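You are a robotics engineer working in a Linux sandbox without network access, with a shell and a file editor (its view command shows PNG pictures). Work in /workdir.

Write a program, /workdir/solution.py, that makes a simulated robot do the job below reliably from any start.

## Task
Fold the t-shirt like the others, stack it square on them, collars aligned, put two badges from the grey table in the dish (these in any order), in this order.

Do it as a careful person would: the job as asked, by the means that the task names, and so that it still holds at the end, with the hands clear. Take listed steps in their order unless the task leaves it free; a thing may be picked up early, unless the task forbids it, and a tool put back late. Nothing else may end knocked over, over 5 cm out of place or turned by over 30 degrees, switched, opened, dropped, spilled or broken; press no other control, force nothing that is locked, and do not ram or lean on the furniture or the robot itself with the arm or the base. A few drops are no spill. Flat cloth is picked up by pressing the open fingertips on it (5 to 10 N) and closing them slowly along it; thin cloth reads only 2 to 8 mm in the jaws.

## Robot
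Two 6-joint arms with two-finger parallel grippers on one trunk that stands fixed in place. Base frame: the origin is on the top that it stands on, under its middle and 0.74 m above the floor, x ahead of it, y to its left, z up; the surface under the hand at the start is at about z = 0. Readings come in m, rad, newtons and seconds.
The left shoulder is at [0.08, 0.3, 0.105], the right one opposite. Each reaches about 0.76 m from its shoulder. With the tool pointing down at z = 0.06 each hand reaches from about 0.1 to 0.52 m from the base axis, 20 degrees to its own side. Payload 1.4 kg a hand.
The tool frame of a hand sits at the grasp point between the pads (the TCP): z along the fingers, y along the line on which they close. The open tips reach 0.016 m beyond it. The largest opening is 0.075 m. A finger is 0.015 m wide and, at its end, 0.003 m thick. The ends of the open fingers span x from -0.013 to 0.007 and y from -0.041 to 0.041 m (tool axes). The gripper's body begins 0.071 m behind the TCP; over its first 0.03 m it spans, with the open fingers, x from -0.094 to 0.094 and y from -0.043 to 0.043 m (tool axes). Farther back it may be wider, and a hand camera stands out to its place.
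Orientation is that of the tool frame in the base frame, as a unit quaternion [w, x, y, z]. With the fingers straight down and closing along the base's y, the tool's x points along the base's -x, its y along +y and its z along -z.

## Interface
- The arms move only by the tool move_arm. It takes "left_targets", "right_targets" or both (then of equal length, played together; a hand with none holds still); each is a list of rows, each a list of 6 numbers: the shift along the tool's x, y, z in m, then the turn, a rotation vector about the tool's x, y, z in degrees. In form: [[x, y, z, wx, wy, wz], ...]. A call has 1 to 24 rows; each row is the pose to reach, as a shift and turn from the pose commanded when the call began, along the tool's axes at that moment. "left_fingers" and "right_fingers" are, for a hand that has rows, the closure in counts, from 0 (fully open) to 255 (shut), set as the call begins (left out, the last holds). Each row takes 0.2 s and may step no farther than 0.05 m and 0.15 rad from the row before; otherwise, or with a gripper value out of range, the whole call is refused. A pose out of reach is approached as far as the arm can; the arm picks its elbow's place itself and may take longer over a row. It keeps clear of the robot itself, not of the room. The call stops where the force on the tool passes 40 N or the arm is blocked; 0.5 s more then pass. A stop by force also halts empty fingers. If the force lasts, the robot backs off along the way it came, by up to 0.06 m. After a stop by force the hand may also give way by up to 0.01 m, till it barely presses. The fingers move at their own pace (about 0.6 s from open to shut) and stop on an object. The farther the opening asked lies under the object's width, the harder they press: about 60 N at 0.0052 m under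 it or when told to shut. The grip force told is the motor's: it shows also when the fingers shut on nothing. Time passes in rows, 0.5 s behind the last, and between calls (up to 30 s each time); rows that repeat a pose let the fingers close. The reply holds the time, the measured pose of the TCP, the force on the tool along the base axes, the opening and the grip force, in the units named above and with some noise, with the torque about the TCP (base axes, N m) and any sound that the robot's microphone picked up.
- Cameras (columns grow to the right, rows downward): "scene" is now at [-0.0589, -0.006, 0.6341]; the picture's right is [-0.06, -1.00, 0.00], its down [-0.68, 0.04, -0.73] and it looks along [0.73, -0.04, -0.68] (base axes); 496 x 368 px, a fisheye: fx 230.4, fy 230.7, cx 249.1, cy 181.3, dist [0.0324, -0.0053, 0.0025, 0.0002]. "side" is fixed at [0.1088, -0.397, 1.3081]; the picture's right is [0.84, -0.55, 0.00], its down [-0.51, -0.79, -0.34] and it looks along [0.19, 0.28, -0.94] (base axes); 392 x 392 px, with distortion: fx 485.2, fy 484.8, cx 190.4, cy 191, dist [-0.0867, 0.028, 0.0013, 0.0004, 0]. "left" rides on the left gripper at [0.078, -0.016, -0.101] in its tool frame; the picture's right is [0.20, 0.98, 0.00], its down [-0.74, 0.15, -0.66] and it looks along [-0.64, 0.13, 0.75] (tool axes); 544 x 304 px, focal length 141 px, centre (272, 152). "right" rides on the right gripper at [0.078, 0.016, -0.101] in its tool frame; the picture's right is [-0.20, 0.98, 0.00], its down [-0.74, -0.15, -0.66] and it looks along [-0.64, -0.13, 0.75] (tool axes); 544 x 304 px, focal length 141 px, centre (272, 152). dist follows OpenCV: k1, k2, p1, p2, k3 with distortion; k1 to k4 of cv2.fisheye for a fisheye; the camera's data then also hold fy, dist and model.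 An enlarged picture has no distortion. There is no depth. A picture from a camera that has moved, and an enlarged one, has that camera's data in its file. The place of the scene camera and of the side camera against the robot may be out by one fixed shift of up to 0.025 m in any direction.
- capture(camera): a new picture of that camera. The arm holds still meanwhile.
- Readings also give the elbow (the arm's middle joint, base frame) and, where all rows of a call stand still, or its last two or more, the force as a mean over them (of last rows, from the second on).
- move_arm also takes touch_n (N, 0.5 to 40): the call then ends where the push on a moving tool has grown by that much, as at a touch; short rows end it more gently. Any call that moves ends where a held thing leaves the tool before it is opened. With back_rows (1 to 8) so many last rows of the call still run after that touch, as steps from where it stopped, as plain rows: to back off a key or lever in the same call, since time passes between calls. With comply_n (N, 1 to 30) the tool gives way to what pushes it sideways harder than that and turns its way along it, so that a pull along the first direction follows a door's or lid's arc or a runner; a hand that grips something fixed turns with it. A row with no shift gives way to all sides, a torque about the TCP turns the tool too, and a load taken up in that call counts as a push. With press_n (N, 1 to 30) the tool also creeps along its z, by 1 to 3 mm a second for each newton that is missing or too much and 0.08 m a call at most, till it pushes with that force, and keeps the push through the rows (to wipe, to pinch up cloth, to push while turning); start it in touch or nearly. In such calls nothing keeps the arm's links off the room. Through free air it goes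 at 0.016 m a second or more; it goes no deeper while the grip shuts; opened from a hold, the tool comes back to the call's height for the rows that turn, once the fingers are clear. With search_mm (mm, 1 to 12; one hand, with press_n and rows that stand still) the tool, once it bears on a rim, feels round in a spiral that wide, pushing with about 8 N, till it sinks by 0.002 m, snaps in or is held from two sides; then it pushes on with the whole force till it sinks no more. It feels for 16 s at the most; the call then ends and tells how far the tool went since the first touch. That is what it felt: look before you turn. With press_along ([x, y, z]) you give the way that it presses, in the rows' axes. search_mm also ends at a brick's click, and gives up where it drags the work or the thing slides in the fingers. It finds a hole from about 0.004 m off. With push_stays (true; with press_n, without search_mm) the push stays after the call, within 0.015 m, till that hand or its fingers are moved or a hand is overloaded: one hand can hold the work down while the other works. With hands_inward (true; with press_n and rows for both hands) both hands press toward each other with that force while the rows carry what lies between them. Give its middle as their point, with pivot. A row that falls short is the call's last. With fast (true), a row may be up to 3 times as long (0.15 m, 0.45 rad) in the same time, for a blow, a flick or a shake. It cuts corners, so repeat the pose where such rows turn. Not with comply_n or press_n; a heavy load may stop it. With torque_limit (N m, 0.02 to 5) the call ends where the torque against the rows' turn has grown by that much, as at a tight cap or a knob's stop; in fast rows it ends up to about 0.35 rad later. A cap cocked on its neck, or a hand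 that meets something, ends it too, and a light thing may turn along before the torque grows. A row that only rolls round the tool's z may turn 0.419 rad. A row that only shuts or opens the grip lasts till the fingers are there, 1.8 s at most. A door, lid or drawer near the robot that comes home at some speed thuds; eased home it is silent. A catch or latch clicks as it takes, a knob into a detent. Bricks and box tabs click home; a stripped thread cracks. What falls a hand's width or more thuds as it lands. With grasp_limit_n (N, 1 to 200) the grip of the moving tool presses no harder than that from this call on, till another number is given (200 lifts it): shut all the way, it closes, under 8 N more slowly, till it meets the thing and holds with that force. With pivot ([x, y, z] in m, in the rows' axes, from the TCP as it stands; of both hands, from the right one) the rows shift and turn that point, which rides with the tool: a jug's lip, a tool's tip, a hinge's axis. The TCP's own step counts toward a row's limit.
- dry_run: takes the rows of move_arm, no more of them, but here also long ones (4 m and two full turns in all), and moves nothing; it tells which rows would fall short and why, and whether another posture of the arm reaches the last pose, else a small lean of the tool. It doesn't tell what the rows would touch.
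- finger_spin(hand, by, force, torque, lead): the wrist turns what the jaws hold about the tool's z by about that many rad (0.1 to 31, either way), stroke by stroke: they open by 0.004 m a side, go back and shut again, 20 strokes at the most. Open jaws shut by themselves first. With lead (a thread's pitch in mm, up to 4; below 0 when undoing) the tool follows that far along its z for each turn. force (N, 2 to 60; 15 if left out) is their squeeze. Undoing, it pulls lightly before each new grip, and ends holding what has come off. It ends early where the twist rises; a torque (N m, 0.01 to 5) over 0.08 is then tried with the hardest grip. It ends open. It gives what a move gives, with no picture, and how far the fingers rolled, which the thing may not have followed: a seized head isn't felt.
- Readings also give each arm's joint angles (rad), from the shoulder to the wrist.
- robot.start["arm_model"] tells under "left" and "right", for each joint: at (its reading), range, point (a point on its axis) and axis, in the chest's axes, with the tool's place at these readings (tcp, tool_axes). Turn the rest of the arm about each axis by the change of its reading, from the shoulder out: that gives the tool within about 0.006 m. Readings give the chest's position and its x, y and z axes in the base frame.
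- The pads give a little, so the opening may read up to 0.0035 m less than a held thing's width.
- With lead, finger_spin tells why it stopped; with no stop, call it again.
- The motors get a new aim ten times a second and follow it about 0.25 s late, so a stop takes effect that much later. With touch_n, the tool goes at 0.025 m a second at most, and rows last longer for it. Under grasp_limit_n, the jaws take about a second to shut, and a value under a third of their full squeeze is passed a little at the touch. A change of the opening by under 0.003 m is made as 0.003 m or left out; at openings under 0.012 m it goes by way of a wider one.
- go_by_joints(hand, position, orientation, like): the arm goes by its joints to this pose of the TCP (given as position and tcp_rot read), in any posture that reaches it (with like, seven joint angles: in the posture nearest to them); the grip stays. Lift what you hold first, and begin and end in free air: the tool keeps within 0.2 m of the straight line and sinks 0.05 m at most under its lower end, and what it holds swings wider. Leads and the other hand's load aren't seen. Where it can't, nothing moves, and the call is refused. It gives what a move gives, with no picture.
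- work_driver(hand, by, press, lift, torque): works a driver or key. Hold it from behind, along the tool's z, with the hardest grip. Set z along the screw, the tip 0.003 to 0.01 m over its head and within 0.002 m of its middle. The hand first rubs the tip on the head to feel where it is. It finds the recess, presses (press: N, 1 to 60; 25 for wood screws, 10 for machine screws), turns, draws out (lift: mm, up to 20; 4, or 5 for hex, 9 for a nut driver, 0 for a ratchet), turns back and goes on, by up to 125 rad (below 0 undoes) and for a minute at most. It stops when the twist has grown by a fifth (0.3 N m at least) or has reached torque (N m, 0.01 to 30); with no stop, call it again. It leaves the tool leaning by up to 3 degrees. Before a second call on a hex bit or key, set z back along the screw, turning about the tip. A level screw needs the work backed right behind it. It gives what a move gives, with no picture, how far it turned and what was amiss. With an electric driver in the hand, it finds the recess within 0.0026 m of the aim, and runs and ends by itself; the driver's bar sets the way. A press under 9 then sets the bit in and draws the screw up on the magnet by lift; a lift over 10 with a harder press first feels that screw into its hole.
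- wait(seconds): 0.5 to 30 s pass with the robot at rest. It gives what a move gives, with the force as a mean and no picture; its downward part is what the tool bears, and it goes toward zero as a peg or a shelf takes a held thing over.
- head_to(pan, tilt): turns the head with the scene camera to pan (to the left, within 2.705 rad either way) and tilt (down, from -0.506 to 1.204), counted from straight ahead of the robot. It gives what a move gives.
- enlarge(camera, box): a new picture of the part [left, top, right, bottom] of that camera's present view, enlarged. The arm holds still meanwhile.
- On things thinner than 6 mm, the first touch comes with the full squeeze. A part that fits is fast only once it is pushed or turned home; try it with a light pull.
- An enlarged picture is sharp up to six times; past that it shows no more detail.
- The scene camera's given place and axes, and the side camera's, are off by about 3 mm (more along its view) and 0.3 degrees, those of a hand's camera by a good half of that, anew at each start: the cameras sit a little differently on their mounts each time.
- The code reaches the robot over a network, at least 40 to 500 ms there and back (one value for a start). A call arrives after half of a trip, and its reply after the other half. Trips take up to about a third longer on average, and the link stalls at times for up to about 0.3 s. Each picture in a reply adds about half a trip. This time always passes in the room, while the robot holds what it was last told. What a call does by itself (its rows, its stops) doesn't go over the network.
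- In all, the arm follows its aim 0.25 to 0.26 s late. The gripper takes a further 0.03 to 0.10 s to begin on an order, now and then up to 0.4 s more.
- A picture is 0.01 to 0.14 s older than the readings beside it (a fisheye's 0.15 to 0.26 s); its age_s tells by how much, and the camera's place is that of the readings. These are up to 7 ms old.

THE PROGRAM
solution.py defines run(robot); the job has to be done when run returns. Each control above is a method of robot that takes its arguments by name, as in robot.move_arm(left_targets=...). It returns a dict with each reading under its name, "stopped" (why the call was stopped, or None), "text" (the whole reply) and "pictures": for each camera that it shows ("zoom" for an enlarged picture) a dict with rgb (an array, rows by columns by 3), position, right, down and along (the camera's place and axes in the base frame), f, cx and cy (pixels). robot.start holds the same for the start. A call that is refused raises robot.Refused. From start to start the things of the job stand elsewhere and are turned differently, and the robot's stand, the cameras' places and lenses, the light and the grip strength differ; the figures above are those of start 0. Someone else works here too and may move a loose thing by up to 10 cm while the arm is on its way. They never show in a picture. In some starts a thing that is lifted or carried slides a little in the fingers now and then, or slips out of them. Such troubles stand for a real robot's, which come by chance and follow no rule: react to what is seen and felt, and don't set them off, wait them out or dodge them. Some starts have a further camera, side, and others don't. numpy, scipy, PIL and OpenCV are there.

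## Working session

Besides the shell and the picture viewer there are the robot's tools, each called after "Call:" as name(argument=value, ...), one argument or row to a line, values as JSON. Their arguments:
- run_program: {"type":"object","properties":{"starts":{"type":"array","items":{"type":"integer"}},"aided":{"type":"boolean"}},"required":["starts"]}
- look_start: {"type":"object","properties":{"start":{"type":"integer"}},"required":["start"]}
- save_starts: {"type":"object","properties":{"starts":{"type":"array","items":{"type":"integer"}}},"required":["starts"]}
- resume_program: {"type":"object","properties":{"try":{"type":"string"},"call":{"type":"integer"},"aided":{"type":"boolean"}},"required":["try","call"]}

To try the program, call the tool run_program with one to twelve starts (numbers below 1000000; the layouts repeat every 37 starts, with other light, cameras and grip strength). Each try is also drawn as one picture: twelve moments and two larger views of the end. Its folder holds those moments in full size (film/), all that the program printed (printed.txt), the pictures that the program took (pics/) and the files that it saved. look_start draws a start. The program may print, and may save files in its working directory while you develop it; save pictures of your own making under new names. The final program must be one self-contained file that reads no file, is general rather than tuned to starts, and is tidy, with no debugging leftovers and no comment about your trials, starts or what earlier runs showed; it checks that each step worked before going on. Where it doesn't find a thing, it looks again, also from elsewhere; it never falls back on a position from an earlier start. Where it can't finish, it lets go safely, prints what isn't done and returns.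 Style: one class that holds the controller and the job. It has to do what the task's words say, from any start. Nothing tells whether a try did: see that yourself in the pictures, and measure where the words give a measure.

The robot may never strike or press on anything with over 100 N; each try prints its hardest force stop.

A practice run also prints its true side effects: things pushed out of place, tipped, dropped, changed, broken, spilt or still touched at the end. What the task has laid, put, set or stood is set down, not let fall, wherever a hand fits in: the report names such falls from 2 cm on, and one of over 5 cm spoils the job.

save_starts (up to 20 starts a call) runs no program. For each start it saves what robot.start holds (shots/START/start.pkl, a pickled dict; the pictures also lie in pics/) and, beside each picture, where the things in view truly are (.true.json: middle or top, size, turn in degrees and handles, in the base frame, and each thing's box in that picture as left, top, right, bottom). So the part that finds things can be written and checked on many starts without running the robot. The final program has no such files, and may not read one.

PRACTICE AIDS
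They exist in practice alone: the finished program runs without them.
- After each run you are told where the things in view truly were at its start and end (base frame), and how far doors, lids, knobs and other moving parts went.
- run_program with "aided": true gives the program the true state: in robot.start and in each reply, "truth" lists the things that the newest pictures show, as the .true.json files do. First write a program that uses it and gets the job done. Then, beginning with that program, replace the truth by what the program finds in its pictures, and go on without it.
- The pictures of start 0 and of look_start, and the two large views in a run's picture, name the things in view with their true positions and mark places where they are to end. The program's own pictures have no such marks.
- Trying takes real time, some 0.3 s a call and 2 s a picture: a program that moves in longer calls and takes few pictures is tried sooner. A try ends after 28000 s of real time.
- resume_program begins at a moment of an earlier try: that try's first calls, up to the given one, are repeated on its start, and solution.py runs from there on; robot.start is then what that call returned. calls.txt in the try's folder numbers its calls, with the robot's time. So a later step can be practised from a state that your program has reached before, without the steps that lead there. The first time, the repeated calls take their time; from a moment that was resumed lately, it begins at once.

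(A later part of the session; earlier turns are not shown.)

```bash
cd /workdir; wc -l src/*.py; cat src/build.sh; cat src/a_head.py src/b_motion.py
```

```text
  297 src/a_head.py
  256 src/b_motion.py
  113 src/c_vision.py
  171 src/d_things.py
   32 src/dev_tail.py
  118 src/e_pile.py
  105 src/f_cloth.py
  261 src/g_unfold.py
   90 src/h_fold.py
    8 src/x1.py
   18 src/x2.py
    5 src/x3.py
    5 src/x4.py
   19 src/x_survey.py
 1498 total
#!/bin/bash
# build.sh experiment  -> development solution.py
cd /workdir/src; cat a_head.py b_motion.py $(ls [c-h]_*.py 2>/dev/null) dev_tail.py $1 > /workdir/solution.py; python3 -m py_compile /workdir/solution.py
"""Fold a t-shirt, stack it on the pile of folded ones and put two badges in the dish.

All planning is done in a frame in which the pile lies on the robot's left; where it lies on
the right, readings, pictures and commands are mirrored on their way in and out.
"""
import itertools

import cv2
import numpy as np
from scipy import ndimage, optimize
from scipy.spatial.transform import Rotation

HANDS = ("left", "right")
OTHER = {"left": "right", "right": "left"}
SIDE = {"left": 1.0, "right": -1.0}
X, Y, Z = np.eye(3)
DOWN = np.diag([-1.0, 1.0, -1.0])

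# The arms: joint ranges without the fixed joint, and the fingers' widest opening.
JOINT_LOW = np.array([-2.5, -1.536, 0.035, -1.536, 0.035, -2.059])
JOINT_HIGH = np.array([2.5, 2.059, 3.054, 1.536, 3.107, 2.059])
FULL_OPENING = 0.075
# Balls (x, y, z in the tool's axes, radius) round the camera, the gripper's body and the wrist.
HAND_BULK = np.array([[0.078, 0, -0.101, 0.03], [-0.05, 0, -0.09, 0.044], [-0.044, 0, -0.1665, 0.04],
                      [-0.044, 0, -0.24, 0.065]])
ROW_TIME = 0.2

# Pictures are redrawn as maps of the table on this grid of x (rows) and y (columns).
CELL = 0.002
MAP_X = np.arange(0.70, -0.12, -CELL)
MAP_Y = np.arange(0.85, -0.85, -CELL)
GRID = np.stack(np.meshgrid(MAP_X, MAP_Y, indexing="ij"), -1)
HEAD_TILT = 0.85
PLATE_HOLES = (0.06, 0.229)    # middle of the four bolt holes at the inner end of an arm's foot plate

# Length, width and height of the rigid things.
TABLE_LENGTH = 1.195
PILE = (0.206, 0.173, 0.062)
DISH = (0.13, 0.11, 0.03)
BADGE = (0.054, 0.034, 0.016)

# Where the hands wait (radius, azimuth, height, pitch), to leave other parts of the table in view.
FRONT, ASIDE, ACROSS = (0.28, 0.12, 0.18, 0.2), (0.28, 0.9, 0.18, 0.2), (0.48, -1.0, 0.17, 0.7)
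BEHIND = (0.28, 1.5, 0.18, 0.2)
WORK_WIDTH = 0.58               # of the strip of table that unfolding the shirt takes
PILE_MARGIN = 0.011             # by how much the pile's bulk passes the outline that it shows
PACKAGE_HEIGHT = 0.022          # of the folded shirt
TIPS = 0.024                    # height of the TCP when the open fingertips are about to touch

# The flat shirt's outline: from the hem's middle toward the collar, and across.
HALF_SHIRT = np.array([[0, 0.157], [0.235, 0.157], [0.238, 0.19], [0.322, 0.25], [0.42, 0.046]])
SHIRT = np.r_[HALF_SHIRT, [[0.408, 0]], HALF_SHIRT[::-1] * [1, -1]]
FOLD_LINE = 0.085               # of the side folds, from the shirt's middle
#CONSTANTS


def unit(vector):
    vector = np.asarray(vector, float)
    return vector / max(np.linalg.norm(vector), 1e-9)


def wrap(angle):
    return (angle + np.pi) % (2 * np.pi) - np.pi


def about(axis, angle):
    """Rotation matrix (or matrices) about an axis."""
    return Rotation.from_rotvec(np.multiply.outer(angle, unit(axis))).as_matrix()


def heading(angle):
    return np.array([np.cos(angle), np.sin(angle), 0.0])


def bearing(vector):
    return np.arctan2(vector[1], vector[0])


def at_height(point, z):
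    return np.array([point[0], point[1], z], float)


def distance(a, b):
    """Distance between two points, seen from above."""
    return float(np.hypot(a[0] - b[0], a[1] - b[1]))


def compose(pose, step):
    """Poses (x, y, yaw) reached by steps that are told in the poses' own frames."""
    cos, sin = np.cos(pose[..., 2]), np.sin(pose[..., 2])
    return np.stack([pose[..., 0] + cos * step[..., 0] - sin * step[..., 1],
                     pose[..., 1] + sin * step[..., 0] + cos * step[..., 1], pose[..., 2] + step[..., 2]], -1)


def project(picture, points):
    """Pixel coordinates of points in a pinhole or fisheye picture."""
    rays = np.asarray(points, float) - picture["position"]
    x, y, z = (rays @ picture[axis] for axis in ("right", "down", "along"))
    if picture.get("model") == "fisheye":
        radius = np.maximum(np.hypot(x, y), 1e-9)
        angle = np.arctan2(radius, z)
        scale = angle * np.polyval([*picture["dist"][3::-1], 1.0], angle ** 2) / radius
    else:
        scale = 1 / np.maximum(z, 1e-3)
    return np.stack([x * scale * picture["f"] + picture["cx"],
                     y * scale * picture.get("fy", picture["f"]) + picture["cy"]], -1)


def sample(picture, points):
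    """The picture's colours at a grid of points; black where it does not show them."""
    pixels = project(picture, points).astype(np.float32) - 0.5
    return cv2.remap(picture["rgb"], pixels[..., 0], pixels[..., 1], cv2.INTER_LINEAR).astype(np.float32)


def level(z):
    """The map's grid as points at this height."""
    return np.dstack([GRID, np.full(GRID.shape[:2], z)])


def cells(points):
    """Map coordinates (column, row) of points."""
    points = np.asarray(points, float)
    return np.stack([MAP_Y[0] - points[..., 1], MAP_X[0] - points[..., 0]], -1) / CELL


def filled(points):
    """Map mask of the convex hull of points."""
    mask = np.zeros(GRID.shape[:2], np.uint8)
    cv2.fillConvexPoly(mask, cv2.convexHull(np.round(cells(points)).astype(np.int32)), 1)
    return mask > 0


def disc(radius):
    size = 2 * int(round(radius / CELL)) + 1
    return cv2.getStructuringElement(cv2.MORPH_ELLIPSE, (size, size))


def morph(mask, operation, radius):
    return cv2.morphologyEx(mask.astype(np.uint8), operation, disc(radius)) > 0


def blobs(mask):
    """The connected parts of a mask, largest first."""
    count, labels, stats, _ = cv2.connectedComponentsWithStats(mask.astype(np.uint8))
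    return [labels == 1 + k for k in np.argsort(-stats[1:, cv2.CC_STAT_AREA])[:min(count - 1, 12)]]


def rectangle(centre, yaw, length, width):
    """Corners of a level rectangle whose length lies along the yaw."""
    along, across = heading(yaw) * length / 2, heading(yaw + np.pi / 2) * width / 2
    return at_height(centre, 0) + np.array([along + across, along - across, -along - across, across - along])


def colours(picture, points):
    """Masks of cloth, its print, red and blue at a grid of points, judged against the table's grey."""
    rgb = sample(picture, points)
    plain = (rgb.min(-1) > 0.7 * rgb.max(-1)) & (rgb.min(-1) > 45)
    grey = np.median(rgb[plain], axis=0) if plain.sum() > 100 else np.full(3, 120.0)
    red, green, blue = np.moveaxis((rgb + 4) / (grey + 4), -1, 0)
    cloth = (blue < 0.6 * green) & (green > 0.2)
    hue = green / red / (np.median((green / red)[cloth]) if cloth.any() else 1)
    lit = morph(cloth, cv2.MORPH_ERODE, 0.004) & (red > 0.6 * (np.median(red[cloth]) if cloth.any() else 1))
    return {"cloth": cloth, "print": lit & ((hue < 0.89) | (hue > 1.1)), "stripes": lit & (hue < 0.89),
            "red": (red > 1.22 * green) & (red > 1.22 * blue) & (blue > 0.75 * green) & (red > 0.5),
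            "blue": (blue > 1.4 * red) & (blue > 1.15 * green) & (blue > 0.2)}


def united(views):
    return {name: np.any([view[name] for view in views], axis=0) for name in views[0]}


def solid(mask, radius):
    """The mask with its specks taken out and its cracks and holes filled."""
    return morph(ndimage.binary_fill_holes(morph(mask, cv2.MORPH_CLOSE, radius)), cv2.MORPH_OPEN, 0.004)


def signed_depth(mask):
    """How far each cell lies inside the mask; negative outside it."""
    inside = mask.astype(np.uint8)
    return CELL * (cv2.distanceTransform(inside, cv2.DIST_L2, 5) - cv2.distanceTransform(1 - inside, cv2.DIST_L2, 5))


def area(mask):
    return mask.sum() * CELL ** 2


def seen_on_table(camera, points):
    """Where raised points appear on a map of the table."""
    return camera + (points - camera) * camera[2] / (camera[2] - points[..., 2:])


def box_shadow(camera, pose, size, margin=0.0):
    """Map mask of what a box at (x, y, yaw) covers, seen from the camera."""
    corners = rectangle(pose, pose[2], size[0] + 2 * margin, size[1] + 2 * margin)
    return filled(np.r_[corners, seen_on_table(camera, corners + size[2] * Z)])


def fit_box(mask, camera, size, seeds):
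    """The (x, y, yaw) at which a box's outline follows the mask's best, and the share that does."""
    depth = signed_depth(mask)
    shares = np.linspace(0.14, 0.86, 10)[:, None]
    rounding = 0.009 * (size[2] > DISH[2])

    def misfit(pose):
        corners = rectangle(pose, pose[2], *size[:2])
        outline = []
        for start, end in zip(corners, np.roll(corners, -1, 0)):
            middle = (start + end) / 2
            faces_camera = (camera - middle) @ (middle - at_height(pose, 0)) > 0
            edge = start + (end - start) * shares
            outline.append(seen_on_table(camera, edge + (rounding if faces_camera else size[2] - rounding) * Z))
        return ndimage.map_coordinates(depth, cells(np.concatenate(outline)).T[::-1], order=1, mode="nearest")

    fits = [optimize.least_squares(misfit, seed, loss="cauchy", f_scale=0.005, x_scale=[1, 1, 10], max_nfev=25)
            for seed in seeds]
    best = min(fits, key=lambda fit: fit.cost)
    return best.x, float(np.mean(np.abs(best.fun) < 0.004 + 0.02 * size[0]))


def edge_strength(rgb, ignored):
    """For each row of a strip of the map, how strongly a straight edge runs across most of it."""
    smooth = np.log(cv2.blur(rgb, (9, 3)) + 10)
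    steps = np.where(ignored[2:-2, :, None], np.nan, smooth[4:] - smooth[:-4])
    steps[:, 0] = 0
    tint = steps[..., 2] - steps[..., 0]
    return np.pad(np.abs(np.nanmedian(steps.mean(-1), axis=1)) + 3 * np.abs(np.nanmedian(tint, axis=1)), 2)


def seeds_at(camera, spot, size):
    """First guesses at the pose of a box whose middle shows at this spot of the map."""
    middle = camera[:2] + (spot - camera[:2]) * (1 - size[2] / 2 / camera[2])
    return [np.r_[middle, yaw] for yaw in np.arange(4) * np.pi / 4]


def in_frame(pose, points):
    """Points of the table, told in the frame of a pose (x, y, yaw)."""
    return (np.asarray(points)[..., :2] - pose[:2]) @ about(Z, pose[2])[:2, :2]


def on_table(pose, points):
    """Points that are told in the frame of a pose (x, y, yaw), on the table."""
    return np.asarray(points, float) @ about(Z, -pose[2])[:2, :2] + pose[:2]


def shirt_shape(pose):
    """Map mask of a flat shirt."""
    mask = np.zeros(GRID.shape[:2], np.uint8)
    return cv2.fillPoly(mask, [np.round(cells(on_table(pose, SHIRT))).astype(np.int32)], 1) > 0


def centre_line(mask):
    """Pose (hem's middle, yaw to the collar) of a shirt whose collar lies far, from its collar and its sides."""
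    tops = ndimage.gaussian_filter1d(np.where(mask, GRID[..., 0], 0).max(0), 1.5)
    half = round(HALF_SHIRT[-1, 1] / CELL)
    ends = (np.roll(tops, half) + np.roll(tops, -half)) / 2
    column = np.argmax(ends - 0.5 * ndimage.uniform_filter1d(tops, half) - (tops < tops.max() - 0.05))
    collar = np.array([ends[column], MAP_Y[column]])
    points = GRID[mask]
    body = points[np.abs(collar[0] - 0.27 - points[:, 0]) < 0.06]
    yaw = bearing(collar - body.mean(0)) if len(body) else 0.0
    return np.r_[collar - HALF_SHIRT[-1, 0] * heading(yaw)[:2], yaw]


def find_hem(mask, held):
    """Pose (middle, yaw into the cloth) and length of a straight edge like the hem; None if none shows.

    The edge along which the cloth was just held is passed over.
    """
    hull = cv2.convexHull(np.float32(GRID[mask]))
    least, hem = 0.15, None
    for tolerance in 0.008, 0.014, 0.022:
        corners = cv2.approxPolyDP(hull, tolerance, True)[:, 0].astype(float)
        for start, end in zip(corners, np.roll(corners, -1, 0)):
            length = distance(start, end)
            flaw = 3 * abs(length - 2 * HALF_SHIRT[0, 1])
            pose = np.r_[(start + end) / 2, bearing(end - start) + np.pi / 2]
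            if flaw < least and not (held and all(abs(in_frame(pose, spot)[0]) < 0.06 for spot in held)):
                depth, across = np.moveaxis(in_frame(pose, GRID), -1, 0)
                beyond = np.abs(across) - length / 2
                flaw += np.mean(~mask[(depth > 0.008) & (depth < 0.025) & (beyond < -0.02)])
                flaw += 2 * np.mean(~mask[(depth > 0.02) & (depth < 0.14) & (beyond < -0.025)])
                flaw += np.mean(mask[(depth > 0) & (depth < 0.12) & (beyond > 0.02) & (beyond < 0.06)])
                if flaw < least:
                    least, hem = flaw, (pose, length)
    return hem


def corner_near(points, spot, outward, radius=0.05):
    """Of the points round a spot, the one that lies farthest in a direction; None if there are none."""
    near = points[np.linalg.norm(points - spot[:2], axis=1) < radius]
    return near[np.argmax(near @ outward[:2])] if len(near) else None


def hold_at(points, corner):
    """Where to pinch a corner of cloth: (x, y, direction in which the fingers close)."""
    spot = points[np.linalg.norm(points - corner, axis=1) < 0.036].mean(0)
    return np.r_[spot, bearing(corner - spot) + np.pi / 2]

class ShirtJob:
    """Controller and job. A step that fails raises RuntimeError, and is then tried afresh."""

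    def __init__(self, robot):
        self.robot = robot
        self.state = dict(robot.start)
        self.mirror = 1
        self.camera_shift = np.zeros(3)
        self.overview = None
        self.table_far = self.table_left = self.table_right = None
        self.middle = 0.0           # y of the line along which the shirt is laid out
        self.pile = None            # (x, y, yaw) of the pile as last seen
        self.pile_home = None       # where the pile lay before it was moved
        self.dish_home = None       # where the dish stood before it was moved
        self.dish_yaw = 0.0         # followed from look to look, as the dish's two ends are alike
        self.stacked = False

    # ---------------------------------------------------------------- readings and kinematics

    def call(self, control, **arguments):
        try:
            reply = getattr(self.robot, control)(**arguments)
        except self.robot.Refused as refusal:
            raise RuntimeError(f"{control} was refused: {refusal}") from refusal
        self.state.update(reply)
        return reply

    def real(self, hand):
        return hand if self.mirror > 0 else OTHER[hand]

    def flip(self):
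        return np.diag([1.0, self.mirror, 1.0])

    def position(self, hand):
        return self.flip() @ self.state[self.real(hand) + "_position"]

    def rotation(self, hand):
        w, x, y, z = self.state[self.real(hand) + "_tcp_rot"]
        return self.flip() @ Rotation.from_quat([x, y, z, w]).as_matrix() @ self.flip()

    def pose(self, hand):
        return self.position(hand), self.rotation(hand)

    def gap(self, hand):
        return self.state[self.real(hand) + "_finger_gap"]

    @staticmethod
    def base(hand):
        return np.array([0.06, 0.3 * SIDE[hand], 0.0])

    def azimuth(self, hand, point):
        return bearing(point - self.base(hand))

    def polar(self, hand, radius, azimuth, z):
        return self.base(hand) + radius * heading(azimuth) + z * Z

    def joints(self, hand, point, rotation):
        """Joint angles for tool poses, and how far they stay from the arm's limits."""
        wrist = point - rotation @ [0.044, 0.0, 0.1665] - self.base(hand)
        radius = np.hypot(wrist[..., 0], wrist[..., 1])
        azimuth = np.arctan2(wrist[..., 1], wrist[..., 0])
        local = about(Z, -azimuth) @ rotation
        pitch = np.arctan2(local[..., 0, 2], -local[..., 2, 2])
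        out = radius - 0.02 - 0.0738 * np.sin(pitch)
        up = wrist[..., 2] - 0.105 + 0.0738 * np.cos(pitch)
        upper, fore = 0.264, 0.2523
        cosine = (out ** 2 + up ** 2 - upper ** 2 - fore ** 2) / (2 * upper * fore)
        bend = np.arccos(np.clip(cosine, -1, 1))
        shoulder = np.arctan2(out, up) - np.arctan2(fore * np.sin(bend), upper + fore * np.cos(bend))
        elbow = bend + 0.2403
        axis = local[..., 0, :] * np.cos(pitch)[..., None] + local[..., 2, :] * np.sin(pitch)[..., None]
        angles = np.stack([azimuth, shoulder, elbow, np.pi - pitch - shoulder - elbow,
                           np.pi / 2 + np.arcsin(np.clip(local[..., 1, 2], -1, 1)),
                           np.arctan2(axis[..., 1], -axis[..., 0])], -1)
        margin = np.minimum(angles - JOINT_LOW, JOINT_HIGH - angles).min(-1)
        margin = np.minimum(margin, np.where(cosine < 1, bend - 0.3, -cosine))
        return angles, np.minimum(margin, 5 * (radius - 0.05))

    def wrist_radius(self, hand, point, rotation):
        return distance(point - rotation @ [0.044, 0.0, 0.1665], self.base(hand))

    def wall_gap(self, hand, point, rotation):
        """How far the hand, its camera and the elbow stay from a wall behind the table's left end."""
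        if hand == "right" or self.table_left is None:
            return 1.0
        azimuth, shoulder = self.joints(hand, point, rotation)[0][:2]
        elbow = self.polar(hand, 0.02 + 0.264 * np.sin(shoulder), azimuth, 0)
        parts = (point + HAND_BULK[:, :3] @ rotation.T)[:, 1] + HAND_BULK[:, 3]
        return self.table_left + 0.008 - max(parts.max(), elbow[1] + 0.06)

    def reachable(self, hand, point, rotation):
        """The pose, tilted in the arm's plane by as little as brings it within reach."""
        point = np.array(point, float)
        tilts = np.arange(-0.8, 2.0, 0.02)
        choices = about(heading(self.azimuth(hand, point) - np.pi / 2), tilts) @ rotation
        margin = self.joints(hand, point, choices)[1]
        return point, choices[np.argmin(np.where(margin > 0.06, np.abs(tilts), 10 - margin))]

    def aimed(self, hand, point, pitch=0.0, lean=0.0, roll=0.0):
        """A pose told by the tool's angles against the arm's plane."""
        point = np.array(point, float)
        wrist = Rotation.from_euler("YXZ", [-pitch, lean, roll]).as_matrix()
        return self.reachable(hand, point, about(Z, self.azimuth(hand, point)) @ wrist @ DOWN)

    def wrist_angles(self, hand, point, rotation):
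        local = about(Z, -self.azimuth(hand, point)) @ rotation @ DOWN
        return Rotation.from_matrix(local).as_euler("YXZ") * [-1, 1, 1]

    def gripping(self, hand, point, closing, along=-Z, camera=None):
        """A pose told by the fingers' direction and the line on which they close."""
        point, along = np.array(point, float), unit(along)
        closing = unit(closing - along * (closing @ along))
        choices = [np.c_[np.cross(way, along), way, along] for way in (closing, -closing)]
        if camera is None:
            camera = self.base(hand) - at_height(point, 0)
        return self.reachable(hand, point, max(choices, key=lambda rotation: rotation[:, 0] @ camera))

    # ---------------------------------------------------------------- motion

    def rows(self, paths, speed):
        """Paths of poses, one for each moving hand, cut into rows that are played together."""
        most_turn = 0.28 if speed > 0.24 else 0.135
        rows = {hand: [self.pose(hand)] for hand in paths}

        def turn(start, end):
            return Rotation.from_matrix(end[1] @ start[1].T).as_rotvec()

        def between(start, end, share):
            rotation = Rotation.from_rotvec(turn(start, end) * share).as_matrix() @ start[1]
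            return start[0] + (end[0] - start[0]) * share, rotation

        def shares(starts, ends):
            count = max(max(np.linalg.norm(ends[hand][0] - starts[hand][0]) / (speed * ROW_TIME),
                            np.linalg.norm(turn(starts[hand], ends[hand])) / most_turn) for hand in paths)
            count = max(1, int(np.ceil(count - 0.03)))
            return np.arange(1, count + 1) / count

        for goals in zip(*paths.values()):
            starts = {hand: rows[hand][-1] for hand in paths}
            goals = {hand: self.reachable(hand, *goal) for hand, goal in zip(paths, goals)}
            for share in shares(starts, goals):
                last = {hand: rows[hand][-1] for hand in paths}
                step = {hand: self.reachable(hand, *between(starts[hand], goals[hand], share)) for hand in paths}
                for part in shares(last, step):
                    for hand in paths:
                        rows[hand].append(between(last[hand], step[hand], part))
        return {hand: poses[1:] for hand, poses in rows.items()}

    def targets(self, start, poses):
        """Poses as the shifts and turns that the robot takes, counted from a starting pose."""
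        origin, axes = start
        signs = np.array([1, self.mirror, 1, self.mirror, 1, self.mirror])
        return [(signs * np.r_[axes.T @ (point - origin),
                               Rotation.from_matrix(axes.T @ rotation).as_rotvec(degrees=True)]).tolist()
                for point, rotation in poses]

    def fingers(self, hands, opening):
        if opening is None:
            return {}
        return {self.real(hand) + "_fingers": int(255 * (1 - opening / FULL_OPENING)) for hand in hands}

    def move(self, paths, speed=0.2, opening=None, **options):
        """Play the paths and check that the hands got there."""
        rows = self.rows(paths, speed)
        for hand in paths:
            if min(self.wall_gap(hand, *pose) for pose in rows[hand]) < min(self.wall_gap(hand, *self.pose(hand)), 0) - 0.005:
                raise RuntimeError("the arm would come too near the wall")
        starts = {hand: self.pose(hand) for hand in paths}
        options.update(self.fingers(paths, opening), fast=speed > 0.24)
        for first in range(0, len(rows[next(iter(paths))]), 24):
            for hand in paths:
                batch = rows[hand][first:first + 24]
                options[self.real(hand) + "_targets"] = self.targets(starts[hand], batch)
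                starts[hand] = batch[-1]
            stopped = self.call("move_arm", **options)["stopped"]
            if stopped:
                self.note('stop', *[self.info(hand) for hand in paths])
                raise RuntimeError(f"the arm stopped: {stopped}")
            if any(np.linalg.norm(self.position(hand) - starts[hand][0]) > 0.03 for hand in paths):
                self.note('short', self.state['text'][-400:])
                raise RuntimeError("the arm fell short")

    def stay(self, hands, count, opening=None, **options):
        """Rows that stand still, for the fingers to move or the tool to press."""
        options.update({self.real(hand) + "_targets": [[0.0] * 6] * count for hand in hands})
        return self.call("move_arm", **options, **self.fingers(hands, opening))

    def feasible(self, paths):
        """Whether the arms can follow these paths, within their limits and off the wall."""
        return all(self.joints(hand, *pose)[1] > 0.03 and self.wall_gap(hand, *pose) > 0
                   for hand in paths for pose in paths[hand]) and self.clear(paths)

    def clear(self, paths):
        """Whether the arms can follow these paths without meeting the robot itself."""
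        rows = {self.real(hand) + "_targets": self.targets(self.pose(hand), paths[hand]) for hand in paths}
        return "fall short" not in self.call("dry_run", **rows)["text"]

    def route(self, hand, goal, start=None, height=0.13):
        """A way to a pose: up to a safe height, round the arm's base, and down."""
        start = start or self.pose(hand)
        ends = [np.r_[distance(point, self.base(hand)), self.azimuth(hand, point), max(point[2], height),
                      self.wrist_angles(hand, point, rotation)] for point, rotation in (start, goal)]
        path = [self.reachable(hand, at_height(start[0], ends[0][2]), start[1])]
        for share in (0.25, 0.5, 0.75):
            radius, azimuth, z, *angles = ends[0] + (ends[1] - ends[0]) * share
            path.append(self.aimed(hand, self.polar(hand, max(radius, 0.24), azimuth, z), *angles))
        return path + [self.reachable(hand, at_height(goal[0], ends[1][2]), goal[1]), goal]

    def travel(self, goals, speed=0.4, opening=None, height=0.13):
        """Take the hands to their goals: together, or one by one where they would meet."""
        paths = {hand: self.route(hand, goal, height=height) for hand, goal in goals.items()}
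        if len(paths) == 1 or self.clear(paths):
            self.move(paths, speed, opening)
        else:
            for hand in sorted(paths, key=lambda hand: not self.clear({hand: paths[hand]})):
                self.move({hand: paths[hand]}, speed, opening)

    def shifted(self, hand, shift, pose=None):
        point, rotation = pose or self.pose(hand)
        return self.reachable(hand, point + shift, rotation)

    def waiting(self, hand, stance):
        radius, azimuth, z, pitch = stance
        return self.aimed(hand, self.polar(hand, radius, azimuth * SIDE[hand], z), pitch)

    def park(self, left=FRONT, right=ASIDE):
        """Both hands to their waiting places."""
        goals = {hand: self.waiting(hand, stance) for hand, stance in zip(HANDS, (left, right))}
        goals = {hand: goal for hand, goal in goals.items() if np.linalg.norm(self.position(hand) - goal[0]) > 0.03}
        if goals:
            self.travel(goals)

    # ---------------------------------------------------------------- pictures

    def placed(self, picture, shift):
        """The picture with its camera corrected and mirrored into the planning frame."""
        axes = {axis: self.flip() @ picture[axis] for axis in ("right", "down", "along")}
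        return {**picture, **axes, "position": self.flip() @ (picture["position"] + shift)}

    def scene(self):
        """The head camera's whole view."""
        self.overview = self.call("capture", camera="scene")["pictures"]["scene"]
        return self.placed(self.overview, self.camera_shift)

    def close_up(self, points):
        """An enlarged picture of the part of the head camera's view that holds these points."""
        pixels = project(self.placed(self.overview, self.camera_shift), points)
        size = np.array(self.overview["rgb"].shape[1::-1])
        box = np.r_[np.clip(pixels.min(0), 0, size - 8), np.clip(pixels.max(0), 8, size)]
        reply = self.call("enlarge", camera="scene", box=[int(edge) for edge in box])
        return self.placed(reply["pictures"]["zoom"], self.camera_shift)

    def hand_view(self, hand):
        name = self.real(hand)
        return self.placed(self.call("capture", camera=name)["pictures"][name], 0.0)
```

```bash
cd /workdir; cat src/f_cloth.py src/g_unfold.py
```

```text
    # ---------------------------------------------------------------- handling cloth

    def look_at_shirt(self, z=0.004):
        self.park()
        return self.see_shirt(z)

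    def see_shirt(self, z):
        """Map masks of the shirt and of its print at this height, and how strongly creases shade it."""
        picture = self.keep('shirt', self.close_up(rectangle([0.35, self.middle + 0.03], 0, 0.58, 0.76)))
        masks = colours(picture, level(z))
        camera = picture["position"] - z * Z
        cloth = masks["cloth"] & ~box_shadow(camera, self.pile, (*PILE[:2], PILE[2] - z), PILE_MARGIN)
        parts = blobs(solid(cloth & (GRID[..., 0] < self.table_far + 0.03), 0.004))
        if not parts or area(parts[0]) < 0.008:
            raise RuntimeError("the shirt was not found")
        shade = np.log(sample(picture, level(z))[..., :2].sum(-1) + 5)
        relief = cv2.GaussianBlur(shade, (0, 0), 2) - cv2.GaussianBlur(shade, (0, 0), 8)
        inner = signed_depth(parts[0])
        return {"cloth": parts[0], "print": masks["print"] & parts[0], "stripes": masks["stripes"] & parts[0],
                "creases": relief[inner > min(0.05, inner.max() / 2)].std()}

    def pinch(self, grips, opening=0.04):
        """Press the open fingertips on the cloth and close them, for each hand at its pose."""
        self.travel({hand: self.shifted(hand, 0.05 * Z, pose) for hand, pose in grips.items()},
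                    opening=opening, height=0.12)
        for wider in (0.012, 0.024, None):
            self.move({hand: [pose] for hand, pose in grips.items()}, speed=0.15)
            self.stay(grips, 5, press_n=6)
            self.stay(grips, 1, opening=0.0)
            self.note('pinch', *[self.info(hand) for hand in grips])
            grips = {hand: pose for hand, pose in grips.items() if not 0.0012 < self.gap(hand) < 0.02}
            if not grips:
                return
            if wider:
                self.move({hand: [self.shifted(hand, 0.03 * Z, pose)] for hand, pose in grips.items()},
                          opening=opening + wider)
        raise RuntimeError("the fingers caught no cloth")

    def holds(self, hand):
        return 0.0004 < self.gap(hand) < 0.02

    def check_hold(self, hands=HANDS):
        if not all(self.holds(hand) for hand in hands):
            raise RuntimeError("the cloth slipped out of the fingers")

    def release(self, hands=HANDS, back=0.0):
        """Let go of the cloth and draw the fingers out of it."""
        self.stay(hands, 1, opening=0.028)
        out = {hand: self.shifted(hand, -back * self.rotation(hand)[:, 2] + 0.005 * Z) for hand in hands}
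        self.move({hand: [pose, self.shifted(hand, 0.07 * Z, pose)] for hand, pose in out.items()}, speed=0.24)

    def corner_grips(self, middle, yaw, width, leans, forward=0.0):
        """Poses of both hands astride the two ends of an edge that lies across the yaw.

        The hands lean in from the sides to keep clear of each other, and may be tipped forward.
        """
        along, across = heading(yaw), heading(yaw + np.pi / 2)
        tip = about(across, -forward)
        return {hand: self.gripping(hand, middle + SIDE[hand] * width / 2 * across, tip @ along,
                                    tip @ (-SIDE[hand] * np.sin(lean) * across - np.cos(lean) * Z),
                                    SIDE[hand] * across - 0.3 * along) for hand, lean in zip(HANDS, leans)}

    def carry_cloth(self, poses, speed=0.15):
        """Move both hands through pairs of poses, and check that they still hold the cloth."""
        self.move({hand: [pair[hand] for pair in poses] for hand in HANDS}, speed)
        self.check_hold()

    @staticmethod
    def measure_folded(mask):
        """Middle, yaw, length and width of a folded shirt that lies roughly along x."""
        points = GRID[mask]
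        best = None
        for yaw in np.arange(-0.4, 0.4, 0.01):
            axes = about(Z, yaw)[:2, :2]
            low, high = np.percentile(points @ axes, [1, 99], axis=0)
            if best is None or np.prod(high - low) < np.prod(best[2]):
                best = at_height(axes @ (low + high) / 2, 0), yaw, high - low
        return best[0], best[1], *(best[2] / 0.98)

    def stack(self):
        """Lift the folded shirt by the corners of its fold and draw it onto the pile."""
        middle, yaw, length, width = self.measure_folded(self.look_at_shirt(0.012)["cloth"])
        self.note('package', middle, yaw, length, width)
        inset, span, leans = 0.018, width - 0.036, (0.2, 0.7)
        edge = middle + (length / 2 - inset) * heading(yaw)
        self.pinch(self.corner_grips(edge + (TIPS + 0.002) * Z, yaw, span, leans), opening=0.05)
        span += 0.008
        self.carry_cloth([self.corner_grips(edge - back * heading(yaw) + z * Z, yaw, span, leans, forward)
                          for back, z, forward in ((0.01, 0.1, 0.1), (0.06, 0.19, 0.3), (0.12, 0.3, 0.5))])
        self.keep('hang', self.close_up([[0.3, y, z] for y in (-0.2, 0.35) for z in (0, 0.4)]))

        def over_pile(ahead, z, forward):
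            spot = at_height(self.pile, PILE[2] + z) + ahead * heading(self.pile[2])
            return self.corner_grips(spot, self.pile[2], span, leans, forward)

        near, far = -PILE[0] / 2 - PILE_MARGIN, length / 2 - inset
        self.carry_cloth([over_pile(near - 0.015, 0.24, 0.5), over_pile(near - 0.015, 0.19, 0.4)])
        self.keep('hang', self.close_up([[0.3, y, z] for y in (0.0, 0.45) for z in (0, 0.35)]))
        self.carry_cloth([over_pile(near + 0.06, 0.155, 0.3), over_pile(near + 0.14, 0.095, 0.1),
                          over_pile(far, TIPS + 0.008, 0.0)], speed=0.12)
        self.note('laid', self.info('left'), self.info('right'))
        self.keep('laid', self.close_up(rectangle(self.pile, 0, 0.36, 0.36) + 0.06 * Z))
        self.release(back=0.02)
        self.stacked = True

    # ---------------------------------------------------------------- unfolding

    def table_grip(self, hand, hold, least_tilt=0.0, roll=0.0):
        """The pose that best pinches cloth at a hold (x, y, closing direction), with the fingertips level."""
        point = np.array([min(hold[0], self.table_far - 0.018), hold[1], TIPS])
        rolls, tilts = np.reshape(np.meshgrid(np.arange(-1.9, 1.95, 0.1), np.arange(least_tilt, 0.75, 0.06)), (2, -1))
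        yaws = self.azimuth(hand, point) + rolls
        rotations = about(Z, yaws) @ about(Y, -tilts) @ DOWN
        margins = np.minimum(*(self.joints(hand, point + lift * Z, rotations)[1] for lift in (0, 0.05)))
        costs = tilts ** 2 + 0.7 * np.cos(yaws - hold[2]) ** 2 + 0.15 * (rolls - roll) ** 2
        for rotation in rotations[margins > 0.07][np.argsort(costs[margins > 0.07])]:
            if self.wrist_radius(hand, point, rotation) > 0.16 and self.wall_gap(hand, point, rotation) > 0.005:
                return point - at_height(0.008 * rotation[:, 2], 0), rotation
        raise RuntimeError("the cloth lies out of the hand's reach")

    def approach(self, grips):
        return {hand: self.route(hand, grip, height=0.12) for hand, grip in grips.items()}

    def hem_line(self):
        """How near the robot the hem is laid, for the collar to stay on the table."""
        return float(np.clip(self.table_far - 0.39, 0.115, 0.155))

    def lay_ends(self, width, final):
        """Where the hands end when they lay down cloth that they hold this far apart."""
        edge = rectangle(self.pile, self.pile[2], *PILE[:2])[:, 1].min() - PILE_MARGIN
        left = self.middle + width / 2
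        if not final:
            left = min(max(left, 0.09), edge - 0.04)
        nearest = self.hem_line()
        radius = nearest + 0.01 + 0.01 * (not final)
        ends = {}
        for hand, y in zip(HANDS, (left, left - width)):
            aside = min(abs(y - self.base(hand)[1]), radius)
            ends[hand] = np.array([max(0.06 + np.sqrt(radius ** 2 - aside ** 2), nearest), y, 0.0])
        if final:
            ends["left"][0] = ends["right"][0] = max(end[0] for end in ends.values())
        ends["right"] = ends["left"] + width * unit(ends["right"] - ends["left"])
        return ends

    def over_end(self, hand, end, z, yaws):
        """The pose at this height on the slope down which a hand lays cloth; with yaws, the hands keep these."""
        ahead = np.interp(z, [0.04, 0.05, 0.11, 0.38, 0.47], [0.0, 0.05, 0.145, 0.41, 0.43])
        point = np.array([min(end[0] + ahead, 0.6), end[1], z])
        low_pitch = np.interp(distance(point, self.base(hand)), [0.12, 0.17], [0.1, 0.4])
        roll = (yaws[hand] - self.azimuth(hand, point) if yaws else
                SIDE[hand] * np.interp(z, [0.04, 0.05, 0.11, 0.38], [0.7, 0.5, 0.2, 0.0]))
        return self.aimed(hand, point, np.interp(z, [0.05, 0.11, 0.38], [low_pitch, 0.5, 0.9]), 0.0, roll)

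    def hanging(self, ends, yaws):
        """The poses in which the hands hold the cloth up before they lay it down."""
        points = {hand: end + [0.46 - (ends["left"][0] + ends["right"][0]) / 2, 0, 0.49] for hand, end in ends.items()}
        return {hand: self.aimed(hand, point, 0.9, 0.0, yaws[hand] - self.azimuth(hand, point) if yaws else 0.0)
                for hand, point in points.items()}

    def kept_yaws(self, grips):
        """The hands' yaws that leave the corners untwisted once the line between them lies across the table."""
        turn = wrap(np.pi / 2 - bearing(grips["left"][0] - grips["right"][0]))
        return {hand: SIDE[hand] * np.clip(SIDE[hand] * (self.azimuth(hand, point) + self.wrist_angles(hand, point, rotation)[2]
                                                         + turn), -1.7, -0.35) for hand, (point, rotation) in grips.items()}

    def lift_paths(self, grips, ends, yaws):
        """From two grips on the table up to where the cloth hangs between the hands."""
        stations = []
        for poses in grips, self.hanging(ends, yaws):
            left, right = (poses[hand][0] for hand in HANDS)
            stations.append(np.r_[(left + right) / 2, wrap(bearing(left - right) - np.pi / 2), distance(left, right),
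                                  np.ravel([self.wrist_angles(hand, *poses[hand]) for hand in HANDS])])
        paths = {hand: [self.shifted(hand, 0.07 * Z, grips[hand])] for hand in HANDS}
        for share, z in ((0.15, 0.2), (0.4, 0.33), (0.7, 0.43), (1.0, 0.49)):
            x, y, _, turn, width, *angles = stations[0] + (stations[1] - stations[0]) * share
            for hand, wrist in zip(HANDS, (angles[:3], angles[3:])):
                point = np.array([x, y, z]) + SIDE[hand] * width / 2 * heading(turn + np.pi / 2)
                paths[hand].append(self.aimed(hand, point, *wrist))
        return paths

    def plan_lay(self, left, right, final):
        """Grips by which the hands can take the cloth at these holds and lift it; None if they cannot."""
        turn = wrap(np.pi / 2 - bearing(left - right))
        if abs(turn) > 2.0 or distance(left, right) < 0.15:
            return None
        ends = self.lay_ends(distance(left, right), final)
        rolls = [np.clip(-SIDE[hand] * np.pi / 2 - turn - self.azimuth(hand, hold), -1.9, 1.9) if final else -0.6 * turn
                 for hand, hold in zip(HANDS, (left, right))]
        for tilts in (0.0, 0.0), (0.6, 0.0), (0.0, 0.6), (0.6, 0.6):
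            try:
                grips = {hand: self.table_grip(hand, *choice) for hand, *choice in zip(HANDS, (left, right), tilts, rolls)}
            except RuntimeError:
                continue
            lifts = self.lift_paths(grips, ends, final and self.kept_yaws(grips))
            if self.feasible({hand: path + lifts[hand] for hand, path in self.approach(grips).items()}):
                return grips
            self.note('no', tilts, self.state['text'][-200:])
        return None

    def sag(self):
        """How far the upper edge of the cloth sags between the hands."""
        left, right = (point + 0.012 * rotation[:, 2] for point, rotation in map(self.pose, HANDS))
        drops = np.arange(-0.05, 0.3, 0.003)
        points = np.linspace(left, right, 100) - drops[:, None, None] * Z
        picture = self.keep('hang', self.close_up(np.r_[points[0], points[-1] - 0.15 * Z]))
        parts = blobs(morph(colours(picture, points)["cloth"], cv2.MORPH_OPEN, 0.004))
        if not parts:
            raise RuntimeError("no cloth hangs between the hands")
        return max(float(np.percentile(drops[np.argmax(parts[0][:, 25:75], axis=0)], 90)), 0.0)

    def lay(self, grips, final):
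        """Lift the cloth by two grips, draw it taut and lay it down toward the robot; where the hands end."""
        self.pinch(grips)
        width, yaws = distance(*map(self.position, HANDS)), final and self.kept_yaws(grips)
        self.note('yaws', yaws, [self.wrist_angles(hand, *grips[hand]).round(2).tolist() for hand in HANDS])
        self.move(self.lift_paths({hand: self.pose(hand) for hand in HANDS}, self.lay_ends(width, final), yaws), speed=0.24)
        for _ in range(4):
            self.check_hold()
            sag = self.sag()
            taut = min(width + 0.65 * sag, 0.29 if final else 0.45)
            self.note('sag', width, sag, taut)
            if taut < width + 0.02 - 0.012 * final:
                break
            width = taut
            self.carry_cloth([self.hanging(self.lay_ends(width, final), yaws)])
        ends = self.lay_ends(width, final)
        for _ in range(8):
            path = [{hand: self.over_end(hand, ends[hand], z, yaws) for hand in HANDS} for z in (0.47, 0.38, 0.11, 0.05, 0.032)]
            if self.feasible({hand: [pair[hand] for pair in path] for hand in HANDS}):
                break
            self.note('no end', self.state['text'][-200:])
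            ends = {hand: end + 0.012 * X for hand, end in ends.items()}
        self.carry_cloth(path, speed=0.2)
        self.note('laid', self.info('left'), self.info('right'))
        self.release()
        return list(ends.values())

    def draw_out(self, points):
        """Lift the cloth by the corner that stands out most and lay it down as a rope; where that corner lies."""
        reach = np.linalg.norm(points - self.base("right")[:2], axis=1)
        room = (np.abs(in_frame(self.pile, points)) - np.array(PILE[:2]) / 2).max(1)
        scores = np.linalg.norm(points - points.mean(0), axis=1) - 0.6 * points[:, 1]
        scores -= (room < 0.06) | (points[:, 0] > self.table_far)
        hand = "right" if np.any(reach < 0.58) else "left"
        if hand == "right":
            scores -= (reach > 0.61) | (reach < 0.17)
        self.pinch({hand: self.table_grip(hand, hold_at(points, points[np.argmax(scores)]))})
        if hand == "left":
            self.let_go()
            return []
        far = np.array([min(0.46, self.table_far - 0.03), self.middle + 0.17, 0.0])
        end = np.array([0.26, self.middle - 0.25, 0.0])
        self.move({hand: [self.shifted(hand, 0.15 * Z), self.aimed(hand, at_height((self.position(hand) + far) / 2, 0.42), 0.8),
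                          self.aimed(hand, far + 0.48 * Z, 1.0), self.aimed(hand, far + 0.1 * (end - far) + 0.39 * Z, 0.9),
                          self.aimed(hand, far + 0.85 * (end - far) + 0.08 * Z, 0.4),
                          self.aimed(hand, end + 0.04 * Z, 0.3)]}, speed=0.24)
        self.check_hold([hand])
        self.release([hand])
        return [end]

    def let_go(self):
        """Lower whatever cloth the hands hold to the table, and open them."""
        hands = [hand for hand in HANDS if self.holds(hand)]
        if hands and all(self.position(hand)[2] < 0.08 for hand in hands):
            self.release(hands)
            hands = []
        free = {hand: self.waiting(hand, FRONT) for hand in HANDS if hand not in hands}
        if free:
            self.travel(free, opening=0.04)
        if hands:
            width = min(distance(*map(self.position, HANDS)), 0.3) if len(hands) == 2 else 0.1
            self.travel({hand: self.aimed(hand, [0.28, self.middle + SIDE[hand] * width / 2, 0.06], 0.6) for hand in hands},
                        speed=0.2, height=0.2)
            self.release(hands)

    @staticmethod
    def holds_by_hem(points, pose, length, face_up):
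        """Choices of holds (left, right, kind) on a shirt whose hem lies at a pose, the best first.

        Hem and sleeves go to the hands in the way that ends with the print down; a side serves to turn the shirt.
        """
        local = in_frame(pose, points)
        left = -1 if face_up else 1
        hem = [np.r_[on_table(pose, [0.012, side * (length / 2 - 0.018)]), pose[2]] for side in (left, -left)]
        corners = [hold_at(points, corner_near(points, hold, hold[:2] - points.mean(0), 0.08)) for hold in hem]
        sleeves = [hold_at(points, points[np.argmax(local @ [0.5, side] - (local[:, 0] < 0.7 * local[:, 0].max()))])
                   for side in (left, -left)]
        sides = [(corners[0], sleeves[0]), (sleeves[1], corners[1])]
        return [(*hem, "hem"), (*sleeves, "sleeves")] + [(*pair[::order], "side") for order in (1, -1) for pair in sides]

    @staticmethod
    def holds_by_tips(points, ends):
        """Choices of holds on cloth that was just laid down: the newer held corner and the tip farthest away."""
        middle = points.mean(0) if len(ends) == 1 else np.mean(ends, axis=0)[:2]
        choices = []
        for end in ends[::-1]:
            corner = corner_near(points, end, end[:2] - middle, 0.08)
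            if corner is not None:
                if len(ends) == 1:
                    tip = points[np.argmax(np.linalg.norm(points - corner, axis=1))]
                else:
                    tip = points[np.argmax(np.abs((points - middle) @ heading(bearing(ends[0] - ends[1]) + np.pi / 2)[:2]))]
                holds = [hold_at(points, corner), hold_at(points, tip)]
                kinds = ["new right", "new left"]
                orders = (1, -1) if corner[1] > tip[1] else (-1, 1)
                choices += [(*holds[::order], kinds[order < 0]) for order in orders]
        return choices

    def flat_pose(self, shirt):
        """The pose of a shirt that lies spread with its collar far, and how much of its hem is turned back; or None."""
        pose = centre_line(shirt)
        along, across = np.moveaxis(in_frame(pose, GRID), -1, 0)
        middle = shirt & (np.abs(across) < 0.12)
        turned = np.percentile(along[middle], 0.5) if middle.any() else 1.0
        core = (along > turned + 0.025) & (along < 0.385) & (np.abs(across) < np.interp(along, [0.3, 0.385], [0.142, 0.08]))
        spread = morph(shirt_shape(pose), cv2.MORPH_DILATE, 0.025)
        self.note('flat?', pose, turned, turned < 0.3 and shirt[core].mean(), area(shirt & ~spread))
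        if turned < 0.07 and shirt[core].mean() > 0.985 and area(shirt & ~spread) < 0.002:
            return pose, turned
        return None

    def next_holds(self, view, ends, laid):
        """Choices of holds for the next lay, from what shows of the shirt and how it was laid last."""
        points, flat = GRID[view["cloth"]], self.flat_pose(view["cloth"])
        hem = find_hem(view["cloth"], ends)
        face_up = area(view["stripes"]) > 0.0005
        if flat:
            pose, turned = flat
            choices = self.holds_by_hem(points, compose(pose, turned * X), 2 * HALF_SHIRT[0, 1], face_up)
            return choices[int(turned > 0.015 or laid[-2:] == ["hem", "hem"]):]
        choices = []
        if hem:
            covered = abs(wrap(hem[0][2] - np.pi)) < 0.8 and area(view["print"]) < 0.0005
            choices = self.holds_by_hem(points, *hem, face_up or covered)
        if ends and not (len(laid) > 4 and all(kind.startswith("new") for kind in laid[-5:])):
            choices += self.holds_by_tips(points, ends)
        return choices

    def unfold(self):
        """Lay the shirt down by ever better corners, till it lies flat and face down with its hem near; its pose."""
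        ends, laid = [], []
        for _ in range(self.rounds):
            view = self.look_at_shirt()
            flat, patient = self.flat_pose(view["cloth"]), laid.count("hem") < 2
            self.note('seen', area(view["cloth"]), area(view["print"]), area(view["stripes"]), view["creases"])
            if flat and area(view["print"]) < 0.0008:
                pose, turned = flat
                placed = abs(pose[2]) < 0.2 and abs(pose[1] - self.middle) < 0.05 and 0.07 < pose[0] + turned < 0.21
                if placed and not (patient and view["creases"] > 0.035):
                    return pose
            try:
                for left, right, kind in self.next_holds(view, ends, laid):
                    grips = self.plan_lay(left, right, kind == "hem")
                    self.note('pair', left, right, kind, grips is not None, self.calls)
                    if grips:
                        ends = self.lay(grips, kind == "hem")[::-1 if kind == "new left" else 1]
                        break
                else:
                    ends, kind = self.draw_out(GRID[view["cloth"]]), "rope"
            except RuntimeError as error:
                self.note('trouble', error)
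                self.let_go()
                ends, kind = [], "failed"
            laid.append(kind)
        raise RuntimeError("the shirt could not be laid flat")
```

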